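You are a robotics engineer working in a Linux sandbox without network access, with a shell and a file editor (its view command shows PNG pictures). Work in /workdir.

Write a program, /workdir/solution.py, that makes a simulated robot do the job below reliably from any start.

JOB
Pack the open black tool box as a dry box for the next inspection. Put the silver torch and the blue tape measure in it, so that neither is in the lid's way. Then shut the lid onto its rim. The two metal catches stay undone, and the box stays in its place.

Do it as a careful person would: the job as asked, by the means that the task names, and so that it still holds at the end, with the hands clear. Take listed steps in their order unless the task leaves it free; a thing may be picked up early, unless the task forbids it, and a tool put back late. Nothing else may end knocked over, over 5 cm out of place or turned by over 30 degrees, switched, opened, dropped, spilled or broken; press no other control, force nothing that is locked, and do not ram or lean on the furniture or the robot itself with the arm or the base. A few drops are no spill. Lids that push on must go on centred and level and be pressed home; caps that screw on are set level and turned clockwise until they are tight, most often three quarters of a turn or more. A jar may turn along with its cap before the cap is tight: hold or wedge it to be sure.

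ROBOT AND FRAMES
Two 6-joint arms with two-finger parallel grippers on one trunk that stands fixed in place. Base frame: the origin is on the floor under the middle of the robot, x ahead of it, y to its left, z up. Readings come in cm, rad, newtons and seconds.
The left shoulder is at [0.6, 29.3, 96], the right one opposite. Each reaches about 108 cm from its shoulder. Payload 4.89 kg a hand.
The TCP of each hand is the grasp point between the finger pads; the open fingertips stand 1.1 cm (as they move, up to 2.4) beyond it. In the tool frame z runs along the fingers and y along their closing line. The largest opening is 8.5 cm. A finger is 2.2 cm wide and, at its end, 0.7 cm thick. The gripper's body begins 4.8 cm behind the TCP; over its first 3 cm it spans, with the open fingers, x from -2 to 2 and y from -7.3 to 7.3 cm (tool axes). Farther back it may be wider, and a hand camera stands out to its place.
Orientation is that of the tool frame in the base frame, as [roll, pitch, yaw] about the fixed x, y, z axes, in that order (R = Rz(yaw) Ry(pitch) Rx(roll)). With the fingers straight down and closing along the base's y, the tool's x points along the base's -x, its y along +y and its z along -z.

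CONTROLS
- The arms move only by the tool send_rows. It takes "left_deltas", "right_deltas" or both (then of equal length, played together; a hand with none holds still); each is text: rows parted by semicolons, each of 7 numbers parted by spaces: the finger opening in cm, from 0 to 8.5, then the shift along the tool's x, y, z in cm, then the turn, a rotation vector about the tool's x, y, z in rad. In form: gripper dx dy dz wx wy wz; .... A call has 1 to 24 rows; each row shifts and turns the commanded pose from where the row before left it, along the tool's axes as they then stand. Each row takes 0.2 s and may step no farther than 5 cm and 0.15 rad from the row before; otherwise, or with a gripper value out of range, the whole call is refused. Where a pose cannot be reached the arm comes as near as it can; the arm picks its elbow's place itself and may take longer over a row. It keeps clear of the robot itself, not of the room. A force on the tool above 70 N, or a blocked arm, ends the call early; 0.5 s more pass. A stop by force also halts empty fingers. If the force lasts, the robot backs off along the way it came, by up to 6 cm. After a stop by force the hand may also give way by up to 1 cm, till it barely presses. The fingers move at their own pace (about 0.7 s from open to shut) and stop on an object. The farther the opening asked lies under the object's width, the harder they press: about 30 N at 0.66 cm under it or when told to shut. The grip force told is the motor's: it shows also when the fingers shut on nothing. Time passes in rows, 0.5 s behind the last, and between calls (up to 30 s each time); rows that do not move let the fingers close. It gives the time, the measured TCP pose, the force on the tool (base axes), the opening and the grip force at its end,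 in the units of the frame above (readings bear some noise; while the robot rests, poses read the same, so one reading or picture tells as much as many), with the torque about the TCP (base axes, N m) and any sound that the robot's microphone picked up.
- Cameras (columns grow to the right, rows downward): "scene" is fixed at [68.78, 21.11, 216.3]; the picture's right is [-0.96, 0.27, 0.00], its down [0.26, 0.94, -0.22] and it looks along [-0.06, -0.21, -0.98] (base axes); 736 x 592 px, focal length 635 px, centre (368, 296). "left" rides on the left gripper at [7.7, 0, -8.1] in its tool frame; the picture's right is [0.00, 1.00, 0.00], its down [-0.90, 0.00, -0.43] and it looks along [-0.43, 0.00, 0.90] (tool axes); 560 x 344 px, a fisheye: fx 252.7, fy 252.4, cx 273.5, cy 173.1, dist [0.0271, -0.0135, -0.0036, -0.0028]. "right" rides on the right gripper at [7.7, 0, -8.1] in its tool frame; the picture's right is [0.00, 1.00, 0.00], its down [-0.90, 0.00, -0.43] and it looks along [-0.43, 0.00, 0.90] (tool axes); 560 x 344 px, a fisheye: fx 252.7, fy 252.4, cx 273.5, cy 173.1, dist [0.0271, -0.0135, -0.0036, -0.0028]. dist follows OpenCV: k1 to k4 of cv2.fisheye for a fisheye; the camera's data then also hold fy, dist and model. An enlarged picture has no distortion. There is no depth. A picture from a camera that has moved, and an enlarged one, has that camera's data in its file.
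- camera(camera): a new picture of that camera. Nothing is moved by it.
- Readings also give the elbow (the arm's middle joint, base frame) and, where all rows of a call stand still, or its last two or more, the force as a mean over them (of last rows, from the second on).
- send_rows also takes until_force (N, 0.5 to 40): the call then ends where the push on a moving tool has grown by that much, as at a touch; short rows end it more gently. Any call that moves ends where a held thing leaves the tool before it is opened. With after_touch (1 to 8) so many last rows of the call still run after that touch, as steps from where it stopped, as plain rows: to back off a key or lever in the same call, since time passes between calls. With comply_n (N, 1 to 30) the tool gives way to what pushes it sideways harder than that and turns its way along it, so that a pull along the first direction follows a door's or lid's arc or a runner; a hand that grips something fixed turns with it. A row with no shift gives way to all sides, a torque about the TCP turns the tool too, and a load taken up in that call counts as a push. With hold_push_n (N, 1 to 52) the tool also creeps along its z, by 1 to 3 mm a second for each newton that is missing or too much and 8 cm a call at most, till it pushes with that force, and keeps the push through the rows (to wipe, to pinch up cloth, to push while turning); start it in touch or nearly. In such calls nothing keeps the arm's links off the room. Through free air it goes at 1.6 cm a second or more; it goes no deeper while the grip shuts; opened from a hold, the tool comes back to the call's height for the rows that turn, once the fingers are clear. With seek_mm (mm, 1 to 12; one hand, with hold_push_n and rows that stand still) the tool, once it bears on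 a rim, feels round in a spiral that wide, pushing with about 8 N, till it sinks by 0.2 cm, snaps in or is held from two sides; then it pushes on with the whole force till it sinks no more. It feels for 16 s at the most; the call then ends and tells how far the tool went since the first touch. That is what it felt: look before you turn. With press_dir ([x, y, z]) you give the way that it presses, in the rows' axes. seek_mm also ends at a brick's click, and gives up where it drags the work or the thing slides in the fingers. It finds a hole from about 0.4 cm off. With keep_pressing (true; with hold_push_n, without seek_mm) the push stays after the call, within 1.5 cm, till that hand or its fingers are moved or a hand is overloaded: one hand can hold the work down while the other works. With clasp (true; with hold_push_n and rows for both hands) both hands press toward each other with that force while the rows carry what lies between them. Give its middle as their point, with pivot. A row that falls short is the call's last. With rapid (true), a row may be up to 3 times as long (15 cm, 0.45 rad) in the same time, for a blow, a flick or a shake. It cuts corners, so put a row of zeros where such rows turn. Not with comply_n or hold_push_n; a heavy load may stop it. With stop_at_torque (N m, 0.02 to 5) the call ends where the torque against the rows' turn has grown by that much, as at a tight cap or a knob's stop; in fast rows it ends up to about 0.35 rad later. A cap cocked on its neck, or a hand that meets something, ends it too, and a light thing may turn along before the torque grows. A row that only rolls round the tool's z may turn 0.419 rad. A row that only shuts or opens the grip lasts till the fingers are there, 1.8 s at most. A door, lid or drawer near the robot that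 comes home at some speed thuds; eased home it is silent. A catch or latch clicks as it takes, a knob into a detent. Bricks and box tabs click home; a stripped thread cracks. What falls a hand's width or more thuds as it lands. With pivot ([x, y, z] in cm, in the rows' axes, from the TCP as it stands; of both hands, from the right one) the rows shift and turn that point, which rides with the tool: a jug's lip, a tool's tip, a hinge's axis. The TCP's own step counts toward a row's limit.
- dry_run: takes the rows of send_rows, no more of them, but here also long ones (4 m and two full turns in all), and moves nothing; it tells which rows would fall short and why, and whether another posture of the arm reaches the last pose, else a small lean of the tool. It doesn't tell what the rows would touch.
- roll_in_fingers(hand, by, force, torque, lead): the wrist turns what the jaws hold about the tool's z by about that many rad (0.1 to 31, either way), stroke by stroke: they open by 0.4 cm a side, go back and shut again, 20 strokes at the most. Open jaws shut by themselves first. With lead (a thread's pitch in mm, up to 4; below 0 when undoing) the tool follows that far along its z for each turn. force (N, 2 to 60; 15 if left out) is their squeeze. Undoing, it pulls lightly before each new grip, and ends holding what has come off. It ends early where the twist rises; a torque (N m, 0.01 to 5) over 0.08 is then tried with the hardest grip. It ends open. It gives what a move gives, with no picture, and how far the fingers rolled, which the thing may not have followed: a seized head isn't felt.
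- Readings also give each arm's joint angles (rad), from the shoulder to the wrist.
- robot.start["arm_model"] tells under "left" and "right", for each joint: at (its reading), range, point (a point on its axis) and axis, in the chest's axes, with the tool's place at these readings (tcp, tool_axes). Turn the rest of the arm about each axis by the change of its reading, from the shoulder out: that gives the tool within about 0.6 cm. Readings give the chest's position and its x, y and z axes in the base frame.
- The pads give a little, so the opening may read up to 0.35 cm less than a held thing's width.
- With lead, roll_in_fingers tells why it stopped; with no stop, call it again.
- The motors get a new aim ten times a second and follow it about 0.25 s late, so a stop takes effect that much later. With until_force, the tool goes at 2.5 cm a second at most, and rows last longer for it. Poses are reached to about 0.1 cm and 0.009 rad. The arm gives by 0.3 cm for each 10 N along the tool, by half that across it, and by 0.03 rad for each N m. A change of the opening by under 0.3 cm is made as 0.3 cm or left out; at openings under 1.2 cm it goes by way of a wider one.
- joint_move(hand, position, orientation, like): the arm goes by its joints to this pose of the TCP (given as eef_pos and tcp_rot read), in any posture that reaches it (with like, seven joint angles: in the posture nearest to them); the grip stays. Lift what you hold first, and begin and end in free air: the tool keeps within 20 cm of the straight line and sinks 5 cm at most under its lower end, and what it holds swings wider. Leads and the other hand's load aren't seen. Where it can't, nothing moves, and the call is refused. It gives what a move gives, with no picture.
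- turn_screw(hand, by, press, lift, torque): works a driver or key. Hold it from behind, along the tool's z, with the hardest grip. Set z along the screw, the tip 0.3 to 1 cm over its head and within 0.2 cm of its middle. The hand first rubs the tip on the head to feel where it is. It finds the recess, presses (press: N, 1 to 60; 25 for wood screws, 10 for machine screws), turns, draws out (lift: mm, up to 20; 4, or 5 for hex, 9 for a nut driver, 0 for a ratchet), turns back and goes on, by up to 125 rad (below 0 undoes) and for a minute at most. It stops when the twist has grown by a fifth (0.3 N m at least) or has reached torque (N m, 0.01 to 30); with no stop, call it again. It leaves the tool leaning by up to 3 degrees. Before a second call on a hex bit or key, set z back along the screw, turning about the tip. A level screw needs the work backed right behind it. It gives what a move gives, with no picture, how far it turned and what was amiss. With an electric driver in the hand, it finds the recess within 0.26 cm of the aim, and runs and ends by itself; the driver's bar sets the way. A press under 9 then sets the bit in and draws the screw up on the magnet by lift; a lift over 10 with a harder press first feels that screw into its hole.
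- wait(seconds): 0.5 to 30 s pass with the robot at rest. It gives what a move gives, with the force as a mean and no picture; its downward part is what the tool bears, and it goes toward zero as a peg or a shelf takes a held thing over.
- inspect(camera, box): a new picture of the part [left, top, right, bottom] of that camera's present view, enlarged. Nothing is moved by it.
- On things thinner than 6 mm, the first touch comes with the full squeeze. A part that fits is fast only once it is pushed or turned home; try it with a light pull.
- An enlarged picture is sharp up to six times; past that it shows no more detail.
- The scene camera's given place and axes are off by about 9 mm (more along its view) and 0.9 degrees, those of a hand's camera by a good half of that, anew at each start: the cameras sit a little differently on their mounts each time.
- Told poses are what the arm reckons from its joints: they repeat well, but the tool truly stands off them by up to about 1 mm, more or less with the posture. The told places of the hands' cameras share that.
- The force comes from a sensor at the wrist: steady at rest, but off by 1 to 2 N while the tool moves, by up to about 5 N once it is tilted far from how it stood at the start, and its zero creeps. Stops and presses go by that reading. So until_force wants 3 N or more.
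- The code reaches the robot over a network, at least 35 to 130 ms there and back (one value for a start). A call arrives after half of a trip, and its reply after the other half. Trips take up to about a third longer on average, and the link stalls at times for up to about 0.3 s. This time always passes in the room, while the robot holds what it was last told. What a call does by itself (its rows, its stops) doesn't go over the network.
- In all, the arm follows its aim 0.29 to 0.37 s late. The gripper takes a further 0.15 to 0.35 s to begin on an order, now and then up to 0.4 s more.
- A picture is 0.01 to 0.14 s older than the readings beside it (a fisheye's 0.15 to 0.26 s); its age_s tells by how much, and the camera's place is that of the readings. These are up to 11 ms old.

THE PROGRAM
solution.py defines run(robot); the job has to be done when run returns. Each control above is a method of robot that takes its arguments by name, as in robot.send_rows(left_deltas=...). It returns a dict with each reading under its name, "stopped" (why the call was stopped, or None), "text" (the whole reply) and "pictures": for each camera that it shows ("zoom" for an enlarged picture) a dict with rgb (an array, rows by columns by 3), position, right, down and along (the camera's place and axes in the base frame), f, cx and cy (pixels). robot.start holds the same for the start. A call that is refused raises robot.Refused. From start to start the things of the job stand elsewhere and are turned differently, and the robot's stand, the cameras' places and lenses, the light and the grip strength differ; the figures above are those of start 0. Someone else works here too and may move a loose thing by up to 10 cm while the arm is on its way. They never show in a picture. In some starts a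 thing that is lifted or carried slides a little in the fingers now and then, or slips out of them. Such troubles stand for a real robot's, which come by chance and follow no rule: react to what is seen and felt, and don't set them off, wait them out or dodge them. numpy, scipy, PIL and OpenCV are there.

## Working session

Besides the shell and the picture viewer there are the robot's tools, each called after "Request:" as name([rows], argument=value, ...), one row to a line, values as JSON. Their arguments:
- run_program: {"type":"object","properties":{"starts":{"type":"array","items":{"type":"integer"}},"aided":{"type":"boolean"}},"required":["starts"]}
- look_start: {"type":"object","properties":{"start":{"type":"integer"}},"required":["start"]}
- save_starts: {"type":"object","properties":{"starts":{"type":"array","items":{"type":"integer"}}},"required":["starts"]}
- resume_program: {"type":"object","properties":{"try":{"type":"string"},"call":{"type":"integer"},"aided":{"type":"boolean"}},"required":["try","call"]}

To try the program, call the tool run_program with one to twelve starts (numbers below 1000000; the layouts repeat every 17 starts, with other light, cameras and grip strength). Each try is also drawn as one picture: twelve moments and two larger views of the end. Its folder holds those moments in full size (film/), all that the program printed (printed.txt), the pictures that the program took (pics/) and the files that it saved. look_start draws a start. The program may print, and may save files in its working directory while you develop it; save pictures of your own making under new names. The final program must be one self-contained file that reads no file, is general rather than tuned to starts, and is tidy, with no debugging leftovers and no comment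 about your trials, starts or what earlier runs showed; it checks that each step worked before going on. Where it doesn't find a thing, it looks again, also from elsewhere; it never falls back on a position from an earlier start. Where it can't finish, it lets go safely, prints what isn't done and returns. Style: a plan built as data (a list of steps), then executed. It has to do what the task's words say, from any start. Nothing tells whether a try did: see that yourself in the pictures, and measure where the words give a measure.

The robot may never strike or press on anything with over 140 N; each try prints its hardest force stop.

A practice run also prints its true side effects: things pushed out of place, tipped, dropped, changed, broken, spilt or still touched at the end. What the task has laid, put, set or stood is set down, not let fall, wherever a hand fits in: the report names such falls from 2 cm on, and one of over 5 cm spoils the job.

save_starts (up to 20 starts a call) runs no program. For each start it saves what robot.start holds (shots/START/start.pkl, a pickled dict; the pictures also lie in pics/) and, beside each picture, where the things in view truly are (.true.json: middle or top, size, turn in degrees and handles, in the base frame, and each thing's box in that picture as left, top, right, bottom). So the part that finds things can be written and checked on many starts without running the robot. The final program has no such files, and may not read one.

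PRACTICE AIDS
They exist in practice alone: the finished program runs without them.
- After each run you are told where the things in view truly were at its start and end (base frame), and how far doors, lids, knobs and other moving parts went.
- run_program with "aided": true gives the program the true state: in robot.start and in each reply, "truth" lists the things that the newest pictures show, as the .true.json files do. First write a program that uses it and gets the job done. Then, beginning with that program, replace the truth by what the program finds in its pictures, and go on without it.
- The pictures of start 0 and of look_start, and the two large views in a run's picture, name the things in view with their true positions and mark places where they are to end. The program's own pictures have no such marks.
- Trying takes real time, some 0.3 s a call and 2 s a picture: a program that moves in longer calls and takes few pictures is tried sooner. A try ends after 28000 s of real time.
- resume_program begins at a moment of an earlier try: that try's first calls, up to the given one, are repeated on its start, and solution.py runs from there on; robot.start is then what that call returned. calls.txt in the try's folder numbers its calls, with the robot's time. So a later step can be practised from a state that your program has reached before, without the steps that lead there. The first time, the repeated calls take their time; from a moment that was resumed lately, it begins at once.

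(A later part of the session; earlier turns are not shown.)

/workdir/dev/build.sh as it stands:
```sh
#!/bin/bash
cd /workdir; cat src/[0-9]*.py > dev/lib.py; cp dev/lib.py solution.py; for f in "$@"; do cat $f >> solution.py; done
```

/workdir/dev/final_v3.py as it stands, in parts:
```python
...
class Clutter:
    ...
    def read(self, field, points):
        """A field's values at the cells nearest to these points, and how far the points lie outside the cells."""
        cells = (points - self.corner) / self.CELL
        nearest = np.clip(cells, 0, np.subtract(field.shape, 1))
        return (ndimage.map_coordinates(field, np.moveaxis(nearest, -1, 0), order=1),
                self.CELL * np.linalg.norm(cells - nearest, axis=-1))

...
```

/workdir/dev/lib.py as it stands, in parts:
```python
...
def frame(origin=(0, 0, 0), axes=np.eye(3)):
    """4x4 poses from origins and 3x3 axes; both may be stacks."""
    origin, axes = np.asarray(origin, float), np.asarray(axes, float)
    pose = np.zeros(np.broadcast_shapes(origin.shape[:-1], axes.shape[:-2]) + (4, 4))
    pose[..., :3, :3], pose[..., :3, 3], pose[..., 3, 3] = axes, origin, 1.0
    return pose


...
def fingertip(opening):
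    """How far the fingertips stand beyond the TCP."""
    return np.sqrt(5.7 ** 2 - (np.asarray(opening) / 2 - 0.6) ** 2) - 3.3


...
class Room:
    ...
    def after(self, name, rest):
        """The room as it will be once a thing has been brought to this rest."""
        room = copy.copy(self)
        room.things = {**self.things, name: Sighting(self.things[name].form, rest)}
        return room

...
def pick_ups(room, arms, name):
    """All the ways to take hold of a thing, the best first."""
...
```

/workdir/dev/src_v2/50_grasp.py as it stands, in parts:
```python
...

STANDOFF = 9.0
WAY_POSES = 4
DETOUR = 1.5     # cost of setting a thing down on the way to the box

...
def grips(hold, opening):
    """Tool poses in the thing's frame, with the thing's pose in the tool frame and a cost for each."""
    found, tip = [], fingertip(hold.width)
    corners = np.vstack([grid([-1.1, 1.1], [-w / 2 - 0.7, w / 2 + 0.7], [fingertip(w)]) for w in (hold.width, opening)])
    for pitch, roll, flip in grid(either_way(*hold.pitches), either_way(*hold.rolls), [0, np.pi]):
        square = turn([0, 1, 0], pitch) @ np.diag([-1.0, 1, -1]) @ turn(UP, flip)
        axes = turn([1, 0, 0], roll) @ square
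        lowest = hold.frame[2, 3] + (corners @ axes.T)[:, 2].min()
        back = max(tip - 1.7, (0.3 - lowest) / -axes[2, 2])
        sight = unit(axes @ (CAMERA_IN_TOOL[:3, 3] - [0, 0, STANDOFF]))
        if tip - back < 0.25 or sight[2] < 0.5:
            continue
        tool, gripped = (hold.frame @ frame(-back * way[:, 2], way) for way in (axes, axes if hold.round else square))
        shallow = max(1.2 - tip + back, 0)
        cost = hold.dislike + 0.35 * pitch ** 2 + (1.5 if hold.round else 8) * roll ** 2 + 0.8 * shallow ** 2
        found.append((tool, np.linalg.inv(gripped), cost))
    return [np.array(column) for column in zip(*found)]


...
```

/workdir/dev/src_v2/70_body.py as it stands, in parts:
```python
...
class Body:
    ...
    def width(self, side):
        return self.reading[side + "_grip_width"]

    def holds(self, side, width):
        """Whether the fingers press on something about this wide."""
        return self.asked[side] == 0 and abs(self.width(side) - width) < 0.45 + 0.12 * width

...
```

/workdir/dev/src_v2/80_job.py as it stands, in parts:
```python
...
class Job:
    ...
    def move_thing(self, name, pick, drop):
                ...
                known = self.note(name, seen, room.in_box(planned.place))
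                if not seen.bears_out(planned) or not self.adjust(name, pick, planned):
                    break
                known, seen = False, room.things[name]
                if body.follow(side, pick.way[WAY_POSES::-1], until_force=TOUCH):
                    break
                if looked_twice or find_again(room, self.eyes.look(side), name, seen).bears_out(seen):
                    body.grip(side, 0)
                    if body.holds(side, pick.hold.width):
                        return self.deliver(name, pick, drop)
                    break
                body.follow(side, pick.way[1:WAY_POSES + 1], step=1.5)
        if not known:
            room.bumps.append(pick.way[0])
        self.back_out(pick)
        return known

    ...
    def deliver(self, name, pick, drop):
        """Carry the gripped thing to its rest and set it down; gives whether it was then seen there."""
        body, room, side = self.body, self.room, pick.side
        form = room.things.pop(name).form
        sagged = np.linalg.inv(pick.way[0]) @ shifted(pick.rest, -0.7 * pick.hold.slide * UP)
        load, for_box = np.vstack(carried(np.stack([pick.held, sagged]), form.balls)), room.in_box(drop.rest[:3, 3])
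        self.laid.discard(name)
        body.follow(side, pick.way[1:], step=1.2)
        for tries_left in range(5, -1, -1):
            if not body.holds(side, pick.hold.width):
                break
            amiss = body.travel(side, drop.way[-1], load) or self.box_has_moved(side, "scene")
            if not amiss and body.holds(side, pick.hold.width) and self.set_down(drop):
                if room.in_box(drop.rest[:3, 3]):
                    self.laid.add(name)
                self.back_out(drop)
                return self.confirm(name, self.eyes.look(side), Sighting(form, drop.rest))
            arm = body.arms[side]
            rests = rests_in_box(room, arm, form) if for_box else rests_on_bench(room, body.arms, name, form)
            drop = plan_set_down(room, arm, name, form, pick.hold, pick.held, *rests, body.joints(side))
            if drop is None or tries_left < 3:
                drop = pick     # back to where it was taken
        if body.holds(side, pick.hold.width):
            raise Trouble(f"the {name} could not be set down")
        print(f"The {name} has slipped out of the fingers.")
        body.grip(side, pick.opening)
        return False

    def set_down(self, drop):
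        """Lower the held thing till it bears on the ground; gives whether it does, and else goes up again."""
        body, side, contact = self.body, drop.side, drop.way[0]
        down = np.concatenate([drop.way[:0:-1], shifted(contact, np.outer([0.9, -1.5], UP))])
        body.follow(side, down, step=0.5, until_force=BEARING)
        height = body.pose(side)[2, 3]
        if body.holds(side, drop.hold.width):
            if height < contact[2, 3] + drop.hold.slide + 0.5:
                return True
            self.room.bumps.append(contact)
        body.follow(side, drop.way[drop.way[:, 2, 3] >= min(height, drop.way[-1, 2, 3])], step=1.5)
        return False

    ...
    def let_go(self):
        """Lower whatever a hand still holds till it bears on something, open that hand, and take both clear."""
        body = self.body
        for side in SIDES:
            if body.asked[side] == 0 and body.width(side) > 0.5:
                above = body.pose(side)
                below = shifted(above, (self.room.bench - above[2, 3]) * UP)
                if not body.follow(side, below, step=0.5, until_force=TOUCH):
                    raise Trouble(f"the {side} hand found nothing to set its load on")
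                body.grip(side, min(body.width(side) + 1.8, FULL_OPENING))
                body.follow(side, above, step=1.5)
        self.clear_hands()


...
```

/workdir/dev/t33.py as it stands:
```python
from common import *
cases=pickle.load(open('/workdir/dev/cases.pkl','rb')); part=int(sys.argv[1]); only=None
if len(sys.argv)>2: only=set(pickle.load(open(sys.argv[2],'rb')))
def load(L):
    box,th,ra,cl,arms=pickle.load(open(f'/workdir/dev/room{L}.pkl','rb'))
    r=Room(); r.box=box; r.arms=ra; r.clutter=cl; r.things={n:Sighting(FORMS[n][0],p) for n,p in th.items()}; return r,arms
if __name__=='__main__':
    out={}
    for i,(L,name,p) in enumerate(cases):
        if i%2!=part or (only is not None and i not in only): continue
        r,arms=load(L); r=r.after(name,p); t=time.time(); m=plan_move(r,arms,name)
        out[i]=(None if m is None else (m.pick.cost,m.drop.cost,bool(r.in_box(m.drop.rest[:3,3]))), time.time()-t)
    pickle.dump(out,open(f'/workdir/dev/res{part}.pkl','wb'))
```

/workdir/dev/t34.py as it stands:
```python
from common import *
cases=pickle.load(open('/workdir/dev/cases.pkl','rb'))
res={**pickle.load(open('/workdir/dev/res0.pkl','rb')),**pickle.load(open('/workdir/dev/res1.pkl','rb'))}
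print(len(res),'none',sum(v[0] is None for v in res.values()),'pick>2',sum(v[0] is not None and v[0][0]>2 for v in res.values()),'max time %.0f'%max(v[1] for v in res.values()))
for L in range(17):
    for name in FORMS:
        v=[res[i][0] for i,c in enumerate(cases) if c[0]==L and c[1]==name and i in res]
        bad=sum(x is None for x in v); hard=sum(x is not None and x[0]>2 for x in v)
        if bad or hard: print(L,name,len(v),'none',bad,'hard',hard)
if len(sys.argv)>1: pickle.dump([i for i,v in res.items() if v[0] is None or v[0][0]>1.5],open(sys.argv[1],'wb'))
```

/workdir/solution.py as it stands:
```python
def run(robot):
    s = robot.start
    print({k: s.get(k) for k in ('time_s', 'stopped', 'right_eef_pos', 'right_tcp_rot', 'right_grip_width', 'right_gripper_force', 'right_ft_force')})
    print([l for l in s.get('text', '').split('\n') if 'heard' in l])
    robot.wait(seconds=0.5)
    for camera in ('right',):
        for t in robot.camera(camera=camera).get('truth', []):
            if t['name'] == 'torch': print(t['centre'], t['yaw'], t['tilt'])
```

```bash
cd /workdir && for r in 032 033 035 036 037; do echo $r; sed -n 66,71p runs/${r}_start219/calls.txt | tr '\n' ';'; echo; done; cat dev/slides.py
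```

```text
032
66 162.6 s wait;67 162.7 s camera;68 164.7 s send_rows;69 168.3 s send_rows;70 170.2 s send_rows;71 174.5 s send_rows;
033
66 162.6 s wait;67 162.7 s camera;68 164.7 s send_rows;69 168.3 s send_rows;70 170.2 s send_rows;71 174.5 s send_rows;
035
66 162.6 s wait;67 162.7 s camera;68 164.7 s send_rows;69 165.8 s wait;70 165.8 s camera;
036
66 162.6 s wait;67 162.7 s camera;68 164.7 s send_rows;69 168.6 s send_rows;70 169.7 s wait;71 169.7 s camera;
037
66 162.6 s wait;67 162.7 s camera;68 164.7 s send_rows;69 168.6 s send_rows;70 170.3 s send_rows;71 171.4 s wait;
import pickle, glob, sys, numpy as np
from scipy.spatial.transform import Rotation as R
for path in sorted(glob.glob('runs/0%s*_start*/log.pkl' % (sys.argv[1] if len(sys.argv)>1 else ''))):
    try: st, log = pickle.load(open(path,'rb'))
    except Exception as e: continue
    cur=None; out=[]
    for i,(n,kw,r) in enumerate(log):
        if 'left_eef_pos' not in r or 'truth' not in r: continue
        held=None
        for side in ('left','right'):
            if r[side+'_gripper_force']>15 and 2.3<r[side+'_grip_width']<7.6:
                for t in r['truth']:
                    if t['name'] in ('torch','tape measure') and np.linalg.norm(np.subtract(t['centre'], r[side+'_eef_pos']))<9:
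                        M=R.from_euler('xyz', r[side+'_tcp_rot']).as_matrix()
                        held=(t['name'], M.T@np.subtract(t['centre'], r[side+'_eef_pos']), t['tilt'], r[side+'_eef_pos'][2]-t['foot_top_z'][0])
        if held and cur is None: cur=[held, np.zeros(3), 0, i+1, 0]
        elif held:
            d=held[1]-cur[0][1]
            if np.linalg.norm(d)>np.linalg.norm(cur[1]): cur[1]=d
            cur[2]=max(cur[2],held[2]); cur[4]=max(cur[4], held[3]-cur[0][3])
        elif cur:
            if np.linalg.norm(cur[1])>0.4: out.append('%s@%d d%s tilt %d hang %.1f'%(cur[0][0][:4],cur[3],cur[1].round(1),cur[2],cur[4]))
            else: out.append('.')
            cur=None
    if any(o!='.' for o in out): print(path[5:-8], *out)
```

Request:
resume_program(try="033_start219", call=69, aided=true)

```text
start 219: the program ran to its end; ended at 170 s after 2 calls; force stops 0; side effects: torch is still touched; picture: runs/038_start219/film.png
truly, at the start (base frame, cm): torch middle [72.1, -25.3, 95.2], turned -171.0 degrees; tool box middle [75.3, 1.9, 99.1], turned -94.0 degrees; tape measure middle [59.2, 41.4, 96.3], turned 50.0 degrees; tool box lid middle [93.2, 0.8, 114.8], turned to 105.0 degrees (shut 0.0, open 105.0); right tool box catch middle [61.6, -8.5, 101.4], turned to 90.0 degrees (shut 0.0, open 90.0)
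truly, at the end (base frame, cm): torch middle [69.9, -26.9, 112.5], turned -171.0 degrees; tool box middle [75.3, 1.9, 99.1], turned -94.0 degrees; tape measure middle [78.5, 13.8, 96.7], turned 41.0 degrees; tool box lid middle [93.2, 0.8, 114.8], turned to 105.0 degrees (shut 0.0, open 105.0); cradle plug middle [83.0, -29.0, 94.1], turned 90.0 degrees; right tool box catch middle [61.6, -8.5, 101.4], turned to 90.0 degrees (shut 0.0, open 90.0); power bank middle [83.0, -36.5, 94.1], turned 90.0 degrees; cradle lead middle [88.8, -24.5, 93.3]; charging cradle middle [93.5, -33.5, 94.4], turned -90.0 degrees; kitchen scale middle [86.5, -58.5, 93.9], turned -90.0 degrees; kitchen scale tare button middle [79.6, -63.4, 94.9], slid to -0.0 (shut 0.0, open 0.2); small white plug middle [109.6, -32.1, 94.4], turned -85.0 degrees; left tool box catch middle [62.9, 13.9, 101.4], turned to 90.0 degrees (shut 0.0, open 90.0); lid pocket cord middle [110.5, -31.0, 95.0]; quick start card middle [110.4, -31.0, 94.3], turned -85.0 degrees; big white plug middle [110.1, -33.6, 94.1], turned -85.0 degrees
truly, parts that move: tool box lid turns from 0 (shut) to 105 (open) degrees: 105 at the start, 105 to 105 on the way, 105 at the end; right tool box catch turns from 0 (shut) to 90 (open) degrees: 90 at the start, 90 to 90 on the way, 90 at the end; kitchen scale tare button slides from 0 (shut) to 2 (open) mm: -0 at the start, -0 to -0 on the way, -0 at the end; left tool box catch turns from 0 (shut) to 90 (open) degrees: 90 at the start, 90 to 90 on the way, 90 at the end
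{'time_s': 168.6, 'stopped': None, 'right_eef_pos': [71.48, -26.85, 113.62], 'right_tcp_rot': [2.964, 0.258, -3.03], 'right_grip_width': 2.91, 'right_gripper_force': 43.9, 'right_ft_force': [1.2, 0.1, -2.4]}
[]
[69.9, -26.9, 112.5] -171.0 1
```

```bash
cd /workdir && echo 'del PLAN[4:]' > dev/no_lid.py && dev/build.sh dev/hook.py dev/no_lid.py
```

```text
(no output)
```

Request:
run_program(starts=[219], aided=true)

```text
start 219: the program ran to its end; ended at 319 s after 148 calls; force stops 0; side effects: none; picture: runs/039_start219/film.png
truly, at the start (base frame, cm): torch middle [72.1, -25.3, 95.2], turned -171.0 degrees; tool box middle [75.3, 1.9, 99.1], turned -94.0 degrees; tape measure middle [59.2, 41.4, 96.3], turned 50.0 degrees; tool box lid middle [93.2, 0.8, 114.8], turned to 105.0 degrees (shut 0.0, open 105.0); right tool box catch middle [61.6, -8.5, 101.4], turned to 90.0 degrees (shut 0.0, open 90.0)
truly, at the end (base frame, cm): torch middle [75.2, -3.7, 95.0], turned -137.0 degrees; tool box middle [75.3, 1.9, 99.1], turned -94.0 degrees; tape measure middle [78.3, 13.7, 96.7], turned 41.0 degrees; tool box lid middle [93.2, 0.8, 114.8], turned to 105.0 degrees (shut 0.0, open 105.0); right tool box catch middle [61.6, -8.5, 101.4], turned to 90.0 degrees (shut 0.0, open 90.0); left tool box catch middle [62.9, 13.9, 101.4], turned to 90.0 degrees (shut 0.0, open 90.0); inspection camera middle [97.0, -3.9, 94.3], turned -82.0 degrees; cradle lead middle [88.8, -24.5, 93.3]; mirror tip middle [95.5, 22.5, 95.2], turned -113.0 degrees; power bank middle [83.0, -36.5, 94.1], turned 90.0 degrees; charging cradle middle [93.5, -33.5, 94.4], turned -90.0 degrees; wrist cord middle [110.4, -23.1, 93.2]; clear packing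 tray middle [108.3, 21.3, 93.7], turned -73.0 degrees
truly, parts that move: tool box lid turns from 0 (shut) to 105 (open) degrees: 105 at the start, 105 to 105 on the way, 105 at the end; right tool box catch turns from 0 (shut) to 90 (open) degrees: 90 at the start, 90 to 90 on the way, 90 at the end; left tool box catch turns from 0 (shut) to 90 (open) degrees: 90 at the start, 90 to 90 on the way, 90 at the end; long carton flap turns from 0 (shut) to 150 (open) degrees: 104.9 at the start, 104.9 to 104.9 on the way, 104.9 at the end; kitchen scale tare button slides from 0 (shut) to 2 (open) mm: -0 at the start, -0 to -0 on the way, -0 at the end; stick tip section slides from 0 (shut) to 218 (open) mm: 0 at the start, 0 to 0 on the way, 0 at the end
#48 [stopped] stopped in row 15 (left hand): the held thing left the tool; the commanded pose is now the
#48 [!] heard: thud
#48 The tape measure has slipped out of the fingers.
#49 move_thing False
#90 [stopped] stopped in row 6 (right hand): the held thing left the tool; the commanded pose is now the
#90 The torch has slipped out of the fingers.
#91 move_thing False
#111 [stopped] stopped in row 6 (right hand): the held thing left the tool; the commanded pose is now the
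#111 The torch has slipped out of the fingers.
#112 move_thing False
cpu 26.5 #148 Done: put the second into the box.
```

```bash
cd /workdir && python dev/slides.py 2>&1 | grep torc | tail -30; cat > dev/slips.py <<'EOF'
import pickle, glob, sys, numpy as np
from scipy.spatial.transform import Rotation as R
for path in sorted(glob.glob('runs/0%s*_start*/log.pkl' % (sys.argv[1] if len(sys.argv)>1 else ''))):
    try: st, log = pickle.load(open(path,'rb'))
    except Exception as e: continue
    g=None
    for i,(n,kw,r) in enumerate(log):
        if n!='send_rows': continue
        side='left' if 'left_deltas' in kw else 'right'
        w=r[side+'_grip_width']; P=np.array(r[side+'_eef_pos']); M=R.from_euler('xyz', r[side+'_tcp_rot']).as_matrix()
        if r[side+'_gripper_force']>15 and 2.3<w<7.6 and g is None and P[2]<100: g=(r['time_s'],P,M,w,r[side+'_gripper_force'])
        elif 'left the tool' in (r.get('stopped') or '') and g:
            kind='torch' if g[3]<3.1 else 'other'
            depth=2.34-(g[1][2]-94.82)/-g[2][2,2]
            print(path[5:-8],i+1,kind,'w0 %.2f F %.0f depth %.2f roll %.0f pitch %.0f | t %.1f rise %.1f w %.2f F %.0f'%(g[3],g[4],depth,np.degrees(np.arcsin(g[2][2,1])),np.degrees(np.arcsin(g[2][2,0])),r['time_s']-g[0],P[2]-g[1][2],w,r[side+'_gripper_force']),'thud' in r['text']); g=None
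        elif r[side+'_gripper_force']<15: g=None
EOF
python dev/slips.py
```

```text
019_start9 . . . torc@136 d[-0.6 -0.   1. ] tilt 17 hang 3.3 .
027_start112 torc@52 d[0.2 0.2 1.6] tilt 15 hang 3.6
027_start20 torc@54 d[0.1 0.3 0.4] tilt 4 hang 0.5
027_start22 torc@54 d[-0.   0.1  0.7] tilt 73 hang 1.7
028_start102 torc@53 d[ 0.1 -0.1  0.7] tilt 9 hang 1.9
013_start35 49 torch w0 2.96 F 29 depth 1.59 roll -0 pitch -0 | t 2.3 rise 10.4 w 0.00 F 21 False
013_start35 91 other w0 3.20 F 29 depth 0.01 roll -0 pitch 15 | t 3.4 rise 16.4 w 0.00 F 16 True
017_start45 53 other w0 3.20 F 38 depth -0.22 roll 0 pitch -15 | t 2.1 rise 9.0 w 0.00 F 28 False
017_start45 100 torch w0 2.95 F 38 depth 1.38 roll -0 pitch 0 | t 3.2 rise 16.2 w 0.00 F 27 False
017_start46 49 torch w0 2.94 F 32 depth 1.42 roll 0 pitch 0 | t 1.5 rise 5.4 w 0.00 F 23 False
017_start46 71 torch w0 2.94 F 32 depth 1.36 roll 0 pitch 0 | t 6.2 rise 17.8 w 0.00 F 19 False
017_start49 68 torch w0 2.96 F 37 depth 0.36 roll 10 pitch -30 | t 1.6 rise 5.1 w 0.00 F 28 False
019_start9 48 other w0 3.21 F 27 depth -0.04 roll -0 pitch -0 | t 2.3 rise 10.3 w 0.00 F 22 False
019_start9 93 torch w0 2.97 F 27 depth 0.73 roll -10 pitch 29 | t 1.6 rise 5.6 w 0.00 F 22 False
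019_start9 145 torch w0 2.91 F 27 depth 0.76 roll -10 pitch 29 | t 20.9 rise 17.9 w 0.00 F 17 False
020_start49 48 other w0 3.20 F 37 depth -0.25 roll 0 pitch 0 | t 2.2 rise 9.6 w 0.00 F 30 False
020_start9 75 torch w0 2.91 F 27 depth 0.73 roll 10 pitch -30 | t 1.3 rise 4.5 w 0.00 F 22 False
020_start9 98 torch w0 2.97 F 27 depth 0.69 roll 10 pitch -30 | t 9.2 rise 25.8 w 0.00 F 22 True
028_start26 78 torch w0 2.96 F 37 depth 1.36 roll -0 pitch 0 | t 5.5 rise 18.6 w 0.00 F 29 True
029_start36 58 torch w0 2.93 F 24 depth 0.64 roll 25 pitch -0 | t 7.2 rise 19.4 w 0.00 F 20 True
039_start219 48 other w0 3.21 F 44 depth -0.28 roll 0 pitch -0 | t 3.6 rise 16.3 w 0.00 F 32 True
039_start219 90 torch w0 2.91 F 44 depth 0.64 roll 10 pitch -15 | t 1.7 rise 6.2 w 0.00 F 32 False
039_start219 111 torch w0 2.91 F 44 depth 0.62 roll 10 pitch -15 | t 1.7 rise 6.5 w 0.00 F 31 False
```

```bash
cd /workdir && python dev/slides.py 2>&1 | grep tape | sed 's/ \././g' | cut -c1-170 | tail -14; cat > solution.py <<'EOF'
def run(robot):
    s = robot.start
    print({k: s.get(k) for k in ('time_s', 'stopped', 'right_eef_pos', 'right_grip_width', 'right_gripper_force', 'right_ft_force')})
    print([l for l in s.get('text', '').split('\n') if 'heard' in l])
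    robot.camera(camera='right')
    r = robot.wait(seconds=2)
    print(r['right_grip_width'], [l for l in r.get('text', '').split('\n') if 'heard' in l])
EOF
```

```text
012_start34 tape@48 d[ 0.1 -0.1  0.6] tilt 1 hang 0.7.
013_start35... tape@109 d[-0.3 -0.   0.5] tilt 4 hang 0.9 tape@132 d[0.1 0.  0.5] tilt 1 hang 0.6
017_start45. tape@78 d[ 0.2 -0.   0.4] tilt 4 hang 0.7..
017_start49 tape@46 d[-0.   0.   0.4] tilt 2 hang 0.5..
018_start9. tape@84 d[-0.   0.   4.4] tilt 1 hang 4.4
```

Request:
resume_program(try="031_start219", call=69, aided=false)

```text
start 219: the program ran to its end; ended at 171 s after 2 calls; force stops 0; side effects: torch is still touched; picture: runs/040_start219/film.png
truly, at the start (base frame, cm): torch middle [72.1, -25.3, 95.2], turned -171.0 degrees; tool box middle [75.3, 1.9, 99.1], turned -94.0 degrees; tape measure middle [59.2, 41.4, 96.3], turned 50.0 degrees; tool box lid middle [93.2, 0.8, 114.8], turned to 105.0 degrees (shut 0.0, open 105.0); right tool box catch middle [61.6, -8.5, 101.4], turned to 90.0 degrees (shut 0.0, open 90.0)
truly, at the end (base frame, cm): torch middle [69.9, -26.9, 112.5], turned -171.0 degrees; tool box middle [75.3, 1.9, 99.1], turned -94.0 degrees; tape measure middle [78.5, 13.8, 96.7], turned 41.0 degrees; tool box lid middle [93.2, 0.8, 114.8], turned to 105.0 degrees (shut 0.0, open 105.0); cradle plug middle [83.0, -29.0, 94.1], turned 90.0 degrees; right tool box catch middle [61.6, -8.5, 101.4], turned to 90.0 degrees (shut 0.0, open 90.0); power bank middle [83.0, -36.5, 94.1], turned 90.0 degrees; cradle lead middle [88.8, -24.5, 93.3]; charging cradle middle [93.5, -33.5, 94.4], turned -90.0 degrees; kitchen scale middle [86.5, -58.5, 93.9], turned -90.0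 degrees; kitchen scale tare button middle [79.6, -63.4, 94.9], slid to -0.0 (shut 0.0, open 0.2); small white plug middle [109.6, -32.1, 94.4], turned -85.0 degrees; left tool box catch middle [62.9, 13.9, 101.4], turned to 90.0 degrees (shut 0.0, open 90.0); lid pocket cord middle [110.5, -31.0, 95.0]; quick start card middle [110.4, -31.0, 94.3], turned -85.0 degrees; big white plug middle [110.1, -33.6, 94.1], turned -85.0 degrees
truly, parts that move: tool box lid turns from 0 (shut) to 105 (open) degrees: 105 at the start, 105 to 105 on the way, 105 at the end; right tool box catch turns from 0 (shut) to 90 (open) degrees: 90 at the start, 90 to 90 on the way, 90 at the end; kitchen scale tare button slides from 0 (shut) to 2 (open) mm: -0 at the start, -0 to -0 on the way, -0 at the end; left tool box catch turns from 0 (shut) to 90 (open) degrees: 90 at the start, 90 to 90 on the way, 90 at the end
{'time_s': 168.6, 'stopped': None, 'right_eef_pos': [71.48, -26.85, 113.62], 'right_grip_width': 2.91, 'right_gripper_force': 43.9, 'right_ft_force': [1.2, 0.1, -2.4]}
[]
2.91 []
```

```bash
cd /workdir && cp dev/final_v3.py solution.py && cat src/[0-9]*.py > dev/lib.py && cd dev && cat > t37.py <<'EOF'
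from common import *
from t33 import load, cases
def depth(p):
    ax=(p.held@p.hold.frame)[:3,3]; return fingertip(p.hold.width)-ax[2]
def ang(p):
    return '%3.0f/%3.0f'%tuple(np.degrees(np.arcsin(p.way[0][2,:2])))
for L in range(17):
    r,arms=load(L); o=pick_ups(r,arms,'torch'); d=[p for p in o if depth(p)>1.0]
    print(L,'best %.2f depth %.2f %s'%(o[0].cost,depth(o[0]),ang(o[0])),'| deep', 'none' if not d else '%.2f depth %.2f %s hold x %.0f'%(d[0].cost,depth(d[0]),ang(d[0]),d[0].hold.frame[0,3]))
n=s=nd=0
for i,(L,name,p) in enumerate(cases):
    if name!='torch' or i%2: continue
    r,arms=load(L); r=r.after(name,p); o=pick_ups(r,arms,name); n+=1
    if o and depth(o[0])<=1.0:
        s+=1; d=[p for p in o if depth(p)>1.0 and abs(p.hold.frame[0,3]+3)<2]; nd+=not d
print('displaced',n,'shallow chosen',s,'no deep barrel grip',nd)
EOF
python t37.py 0
```

```text
0 best 0.00 depth 1.52   0/  0 | deep 0.00 depth 1.52   0/  0 hold x -2
1 best 0.00 depth 1.52   0/  0 | deep 0.00 depth 1.52   0/  0 hold x -2
2 best 0.00 depth 1.52   0/  0 | deep 0.00 depth 1.52   0/  0 hold x -2
3 best 0.15 depth 1.12 -30/  0 | deep 0.15 depth 1.12 -30/  0 hold x -2
4 best 0.00 depth 1.52   0/  0 | deep 0.00 depth 1.52   0/  0 hold x -2
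5 best 0.46 depth 0.71   0/ 20 | deep 0.76 depth 1.16   0/ 10 hold x -2
6 best 0.00 depth 1.52   0/  0 | deep 0.00 depth 1.52   0/  0 hold x -2
7 best 0.00 depth 1.52   0/  0 | deep 0.00 depth 1.52   0/  0 hold x -2
8 best 0.00 depth 1.52   0/  0 | deep 0.00 depth 1.52   0/  0 hold x -2
9 best 0.61 depth 0.70 -29/ 10 | deep 1.22 depth 1.12 -30/  0 hold x -2
10 best 0.00 depth 1.52   0/  0 | deep 0.00 depth 1.52   0/  0 hold x -2
11 best 0.00 depth 1.52   0/  0 | deep 0.00 depth 1.52   0/  0 hold x -2
12 best 0.00 depth 1.52   0/  0 | deep 0.00 depth 1.52   0/  0 hold x -2
13 best 0.00 depth 1.52   0/  0 | deep 0.00 depth 1.52   0/  0 hold x -2
14 best 0.00 depth 1.52   0/  0 | deep 0.00 depth 1.52   0/  0 hold x -2
15 best 0.27 depth 0.90 -15/ 10 | deep 0.40 depth 1.16  -0/ 10 hold x -2
16 best 0.09 depth 1.16   0/-10 | deep 0.09 depth 1.16   0/-10 hold x -2
displaced 204 shallow chosen 27 no deep barrel grip 11
```

```bash
cd /workdir && cp -r src dev/src_v3 && python - <<'EOF'
def sub(p,old,new,n=1):
    s=open(p).read(); assert s.count(old)==n,(p,old,s.count(old)); open(p,'w').write(s.replace(old,new))
g='src/50_grasp.py'
sub(g,'''STANDOFF = 9.0
''','''STANDOFF = 9.0
TIP_CLEARANCE = 0.15     # between the fingertips and the ground under a thing
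''')
sub(g,'(0.3 - lowest)','(TIP_CLEARANCE - lowest)')
sub(g,'''        shallow = max(1.2 - tip + back, 0)
''','''        shallow = max(1.5 - tip + back, 0)     # a thing between the very tips is lost as soon as it slides
''')
sub(g,'0.8 * shallow ** 2','4 * shallow ** 2')
sub('src/70_body.py','''    def holds(self, side, width):
        """Whether the fingers press on something about this wide."""
        return self.asked[side] == 0 and abs(''','''    def laden(self, side):
        """Whether there is anything between the shut fingers."""
        return self.asked[side] == 0 and self.width(side) > 0.5

    def holds(self, side, width):
        """Whether the fingers press on something about this wide."""
        return self.laden(side) and abs(''')
j='src/80_job.py'
sub(j,'if not body.holds(side, pick.hold.width):','if not body.laden(side):')
sub(j,'if not amiss and body.holds(side, pick.hold.width) and','if not amiss and body.laden(side) and')
sub(j,'''        if body.holds(side, pick.hold.width):
            raise''','''        if body.laden(side):
            raise''')
sub(j,'if body.holds(side, drop.hold.width):','if body.laden(side):')
sub(j,'if body.asked[side] == 0 and body.width(side) > 0.5:','if body.laden(side):')
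EOF
dev/build.sh; diff dev/final_v3.py solution.py | grep '^>' ; cd dev; python t37.py 0 | cut -d'|' -f1 | tr '\n' ';'; (python t33.py 0 & python t33.py 1; wait); python t34.py | head -1
```

```text
> TIP_CLEARANCE = 0.15     # between the fingertips and the ground under a thing
>         back = max(tip - 1.7, (TIP_CLEARANCE - lowest) / -axes[2, 2])
>         shallow = max(1.5 - tip + back, 0)     # a thing between the very tips is lost as soon as it slides
>         cost = hold.dislike + 0.35 * pitch ** 2 + (1.5 if hold.round else 8) * roll ** 2 + 4 * shallow ** 2
>     def laden(self, side):
>         """Whether there is anything between the shut fingers."""
>         return self.asked[side] == 0 and self.width(side) > 0.5
> 
>         return self.laden(side) and abs(self.width(side) - width) < 0.45 + 0.12 * width
>             if not body.laden(side):
>             if not amiss and body.laden(side) and self.set_down(drop):
>         if body.laden(side):
>         if body.laden(side):
>             if body.laden(side):
0 best 0.00 depth 1.67   0/  0 ;1 best 0.00 depth 1.67   0/  0 ;2 best 0.00 depth 1.67   0/  0 ;3 best 0.28 depth 1.43 -15/  0 ;4 best 0.00 depth 1.67   0/  0 ;5 best 0.95 depth 1.31   0/ 10 ;6 best 0.00 depth 1.67   0/  0 ;7 best 0.00 depth 1.67   0/  0 ;8 best 0.00 depth 1.67   0/  0 ;9 best 1.41 depth 1.29 -30/  0 ;10 best 0.00 depth 1.67   0/  0 ;11 best 0.00 depth 1.67   0/  0 ;12 best 0.00 depth 1.67   0/  0 ;13 best 0.00 depth 1.67   0/  0 ;14 best 0.00 depth 1.67   0/  0 ;15 best 0.56 depth 1.31  -0/ 10 ;16 best 0.26 depth 1.31   0/-10 ;displaced 204 shallow chosen 10 no deep barrel grip 10;
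Still running in the background as job /tmp/bash_jobs.1000/26f6a1536317 (pid 7771).
```

```bash
cd /workdir && tail -c 80 /tmp/bash_jobs.1000/26f6a1536317/stdout; awk 'length>120' solution.py | wc -l; cp solution.py dev/final_v4.py; md5sum solution.py
```

```text
d 204 shallow chosen 10 no deep barrel grip 10;816 none 8 pick>2 29 max time 10
0
d140697db18058a41f783809a480279e  solution.py
```

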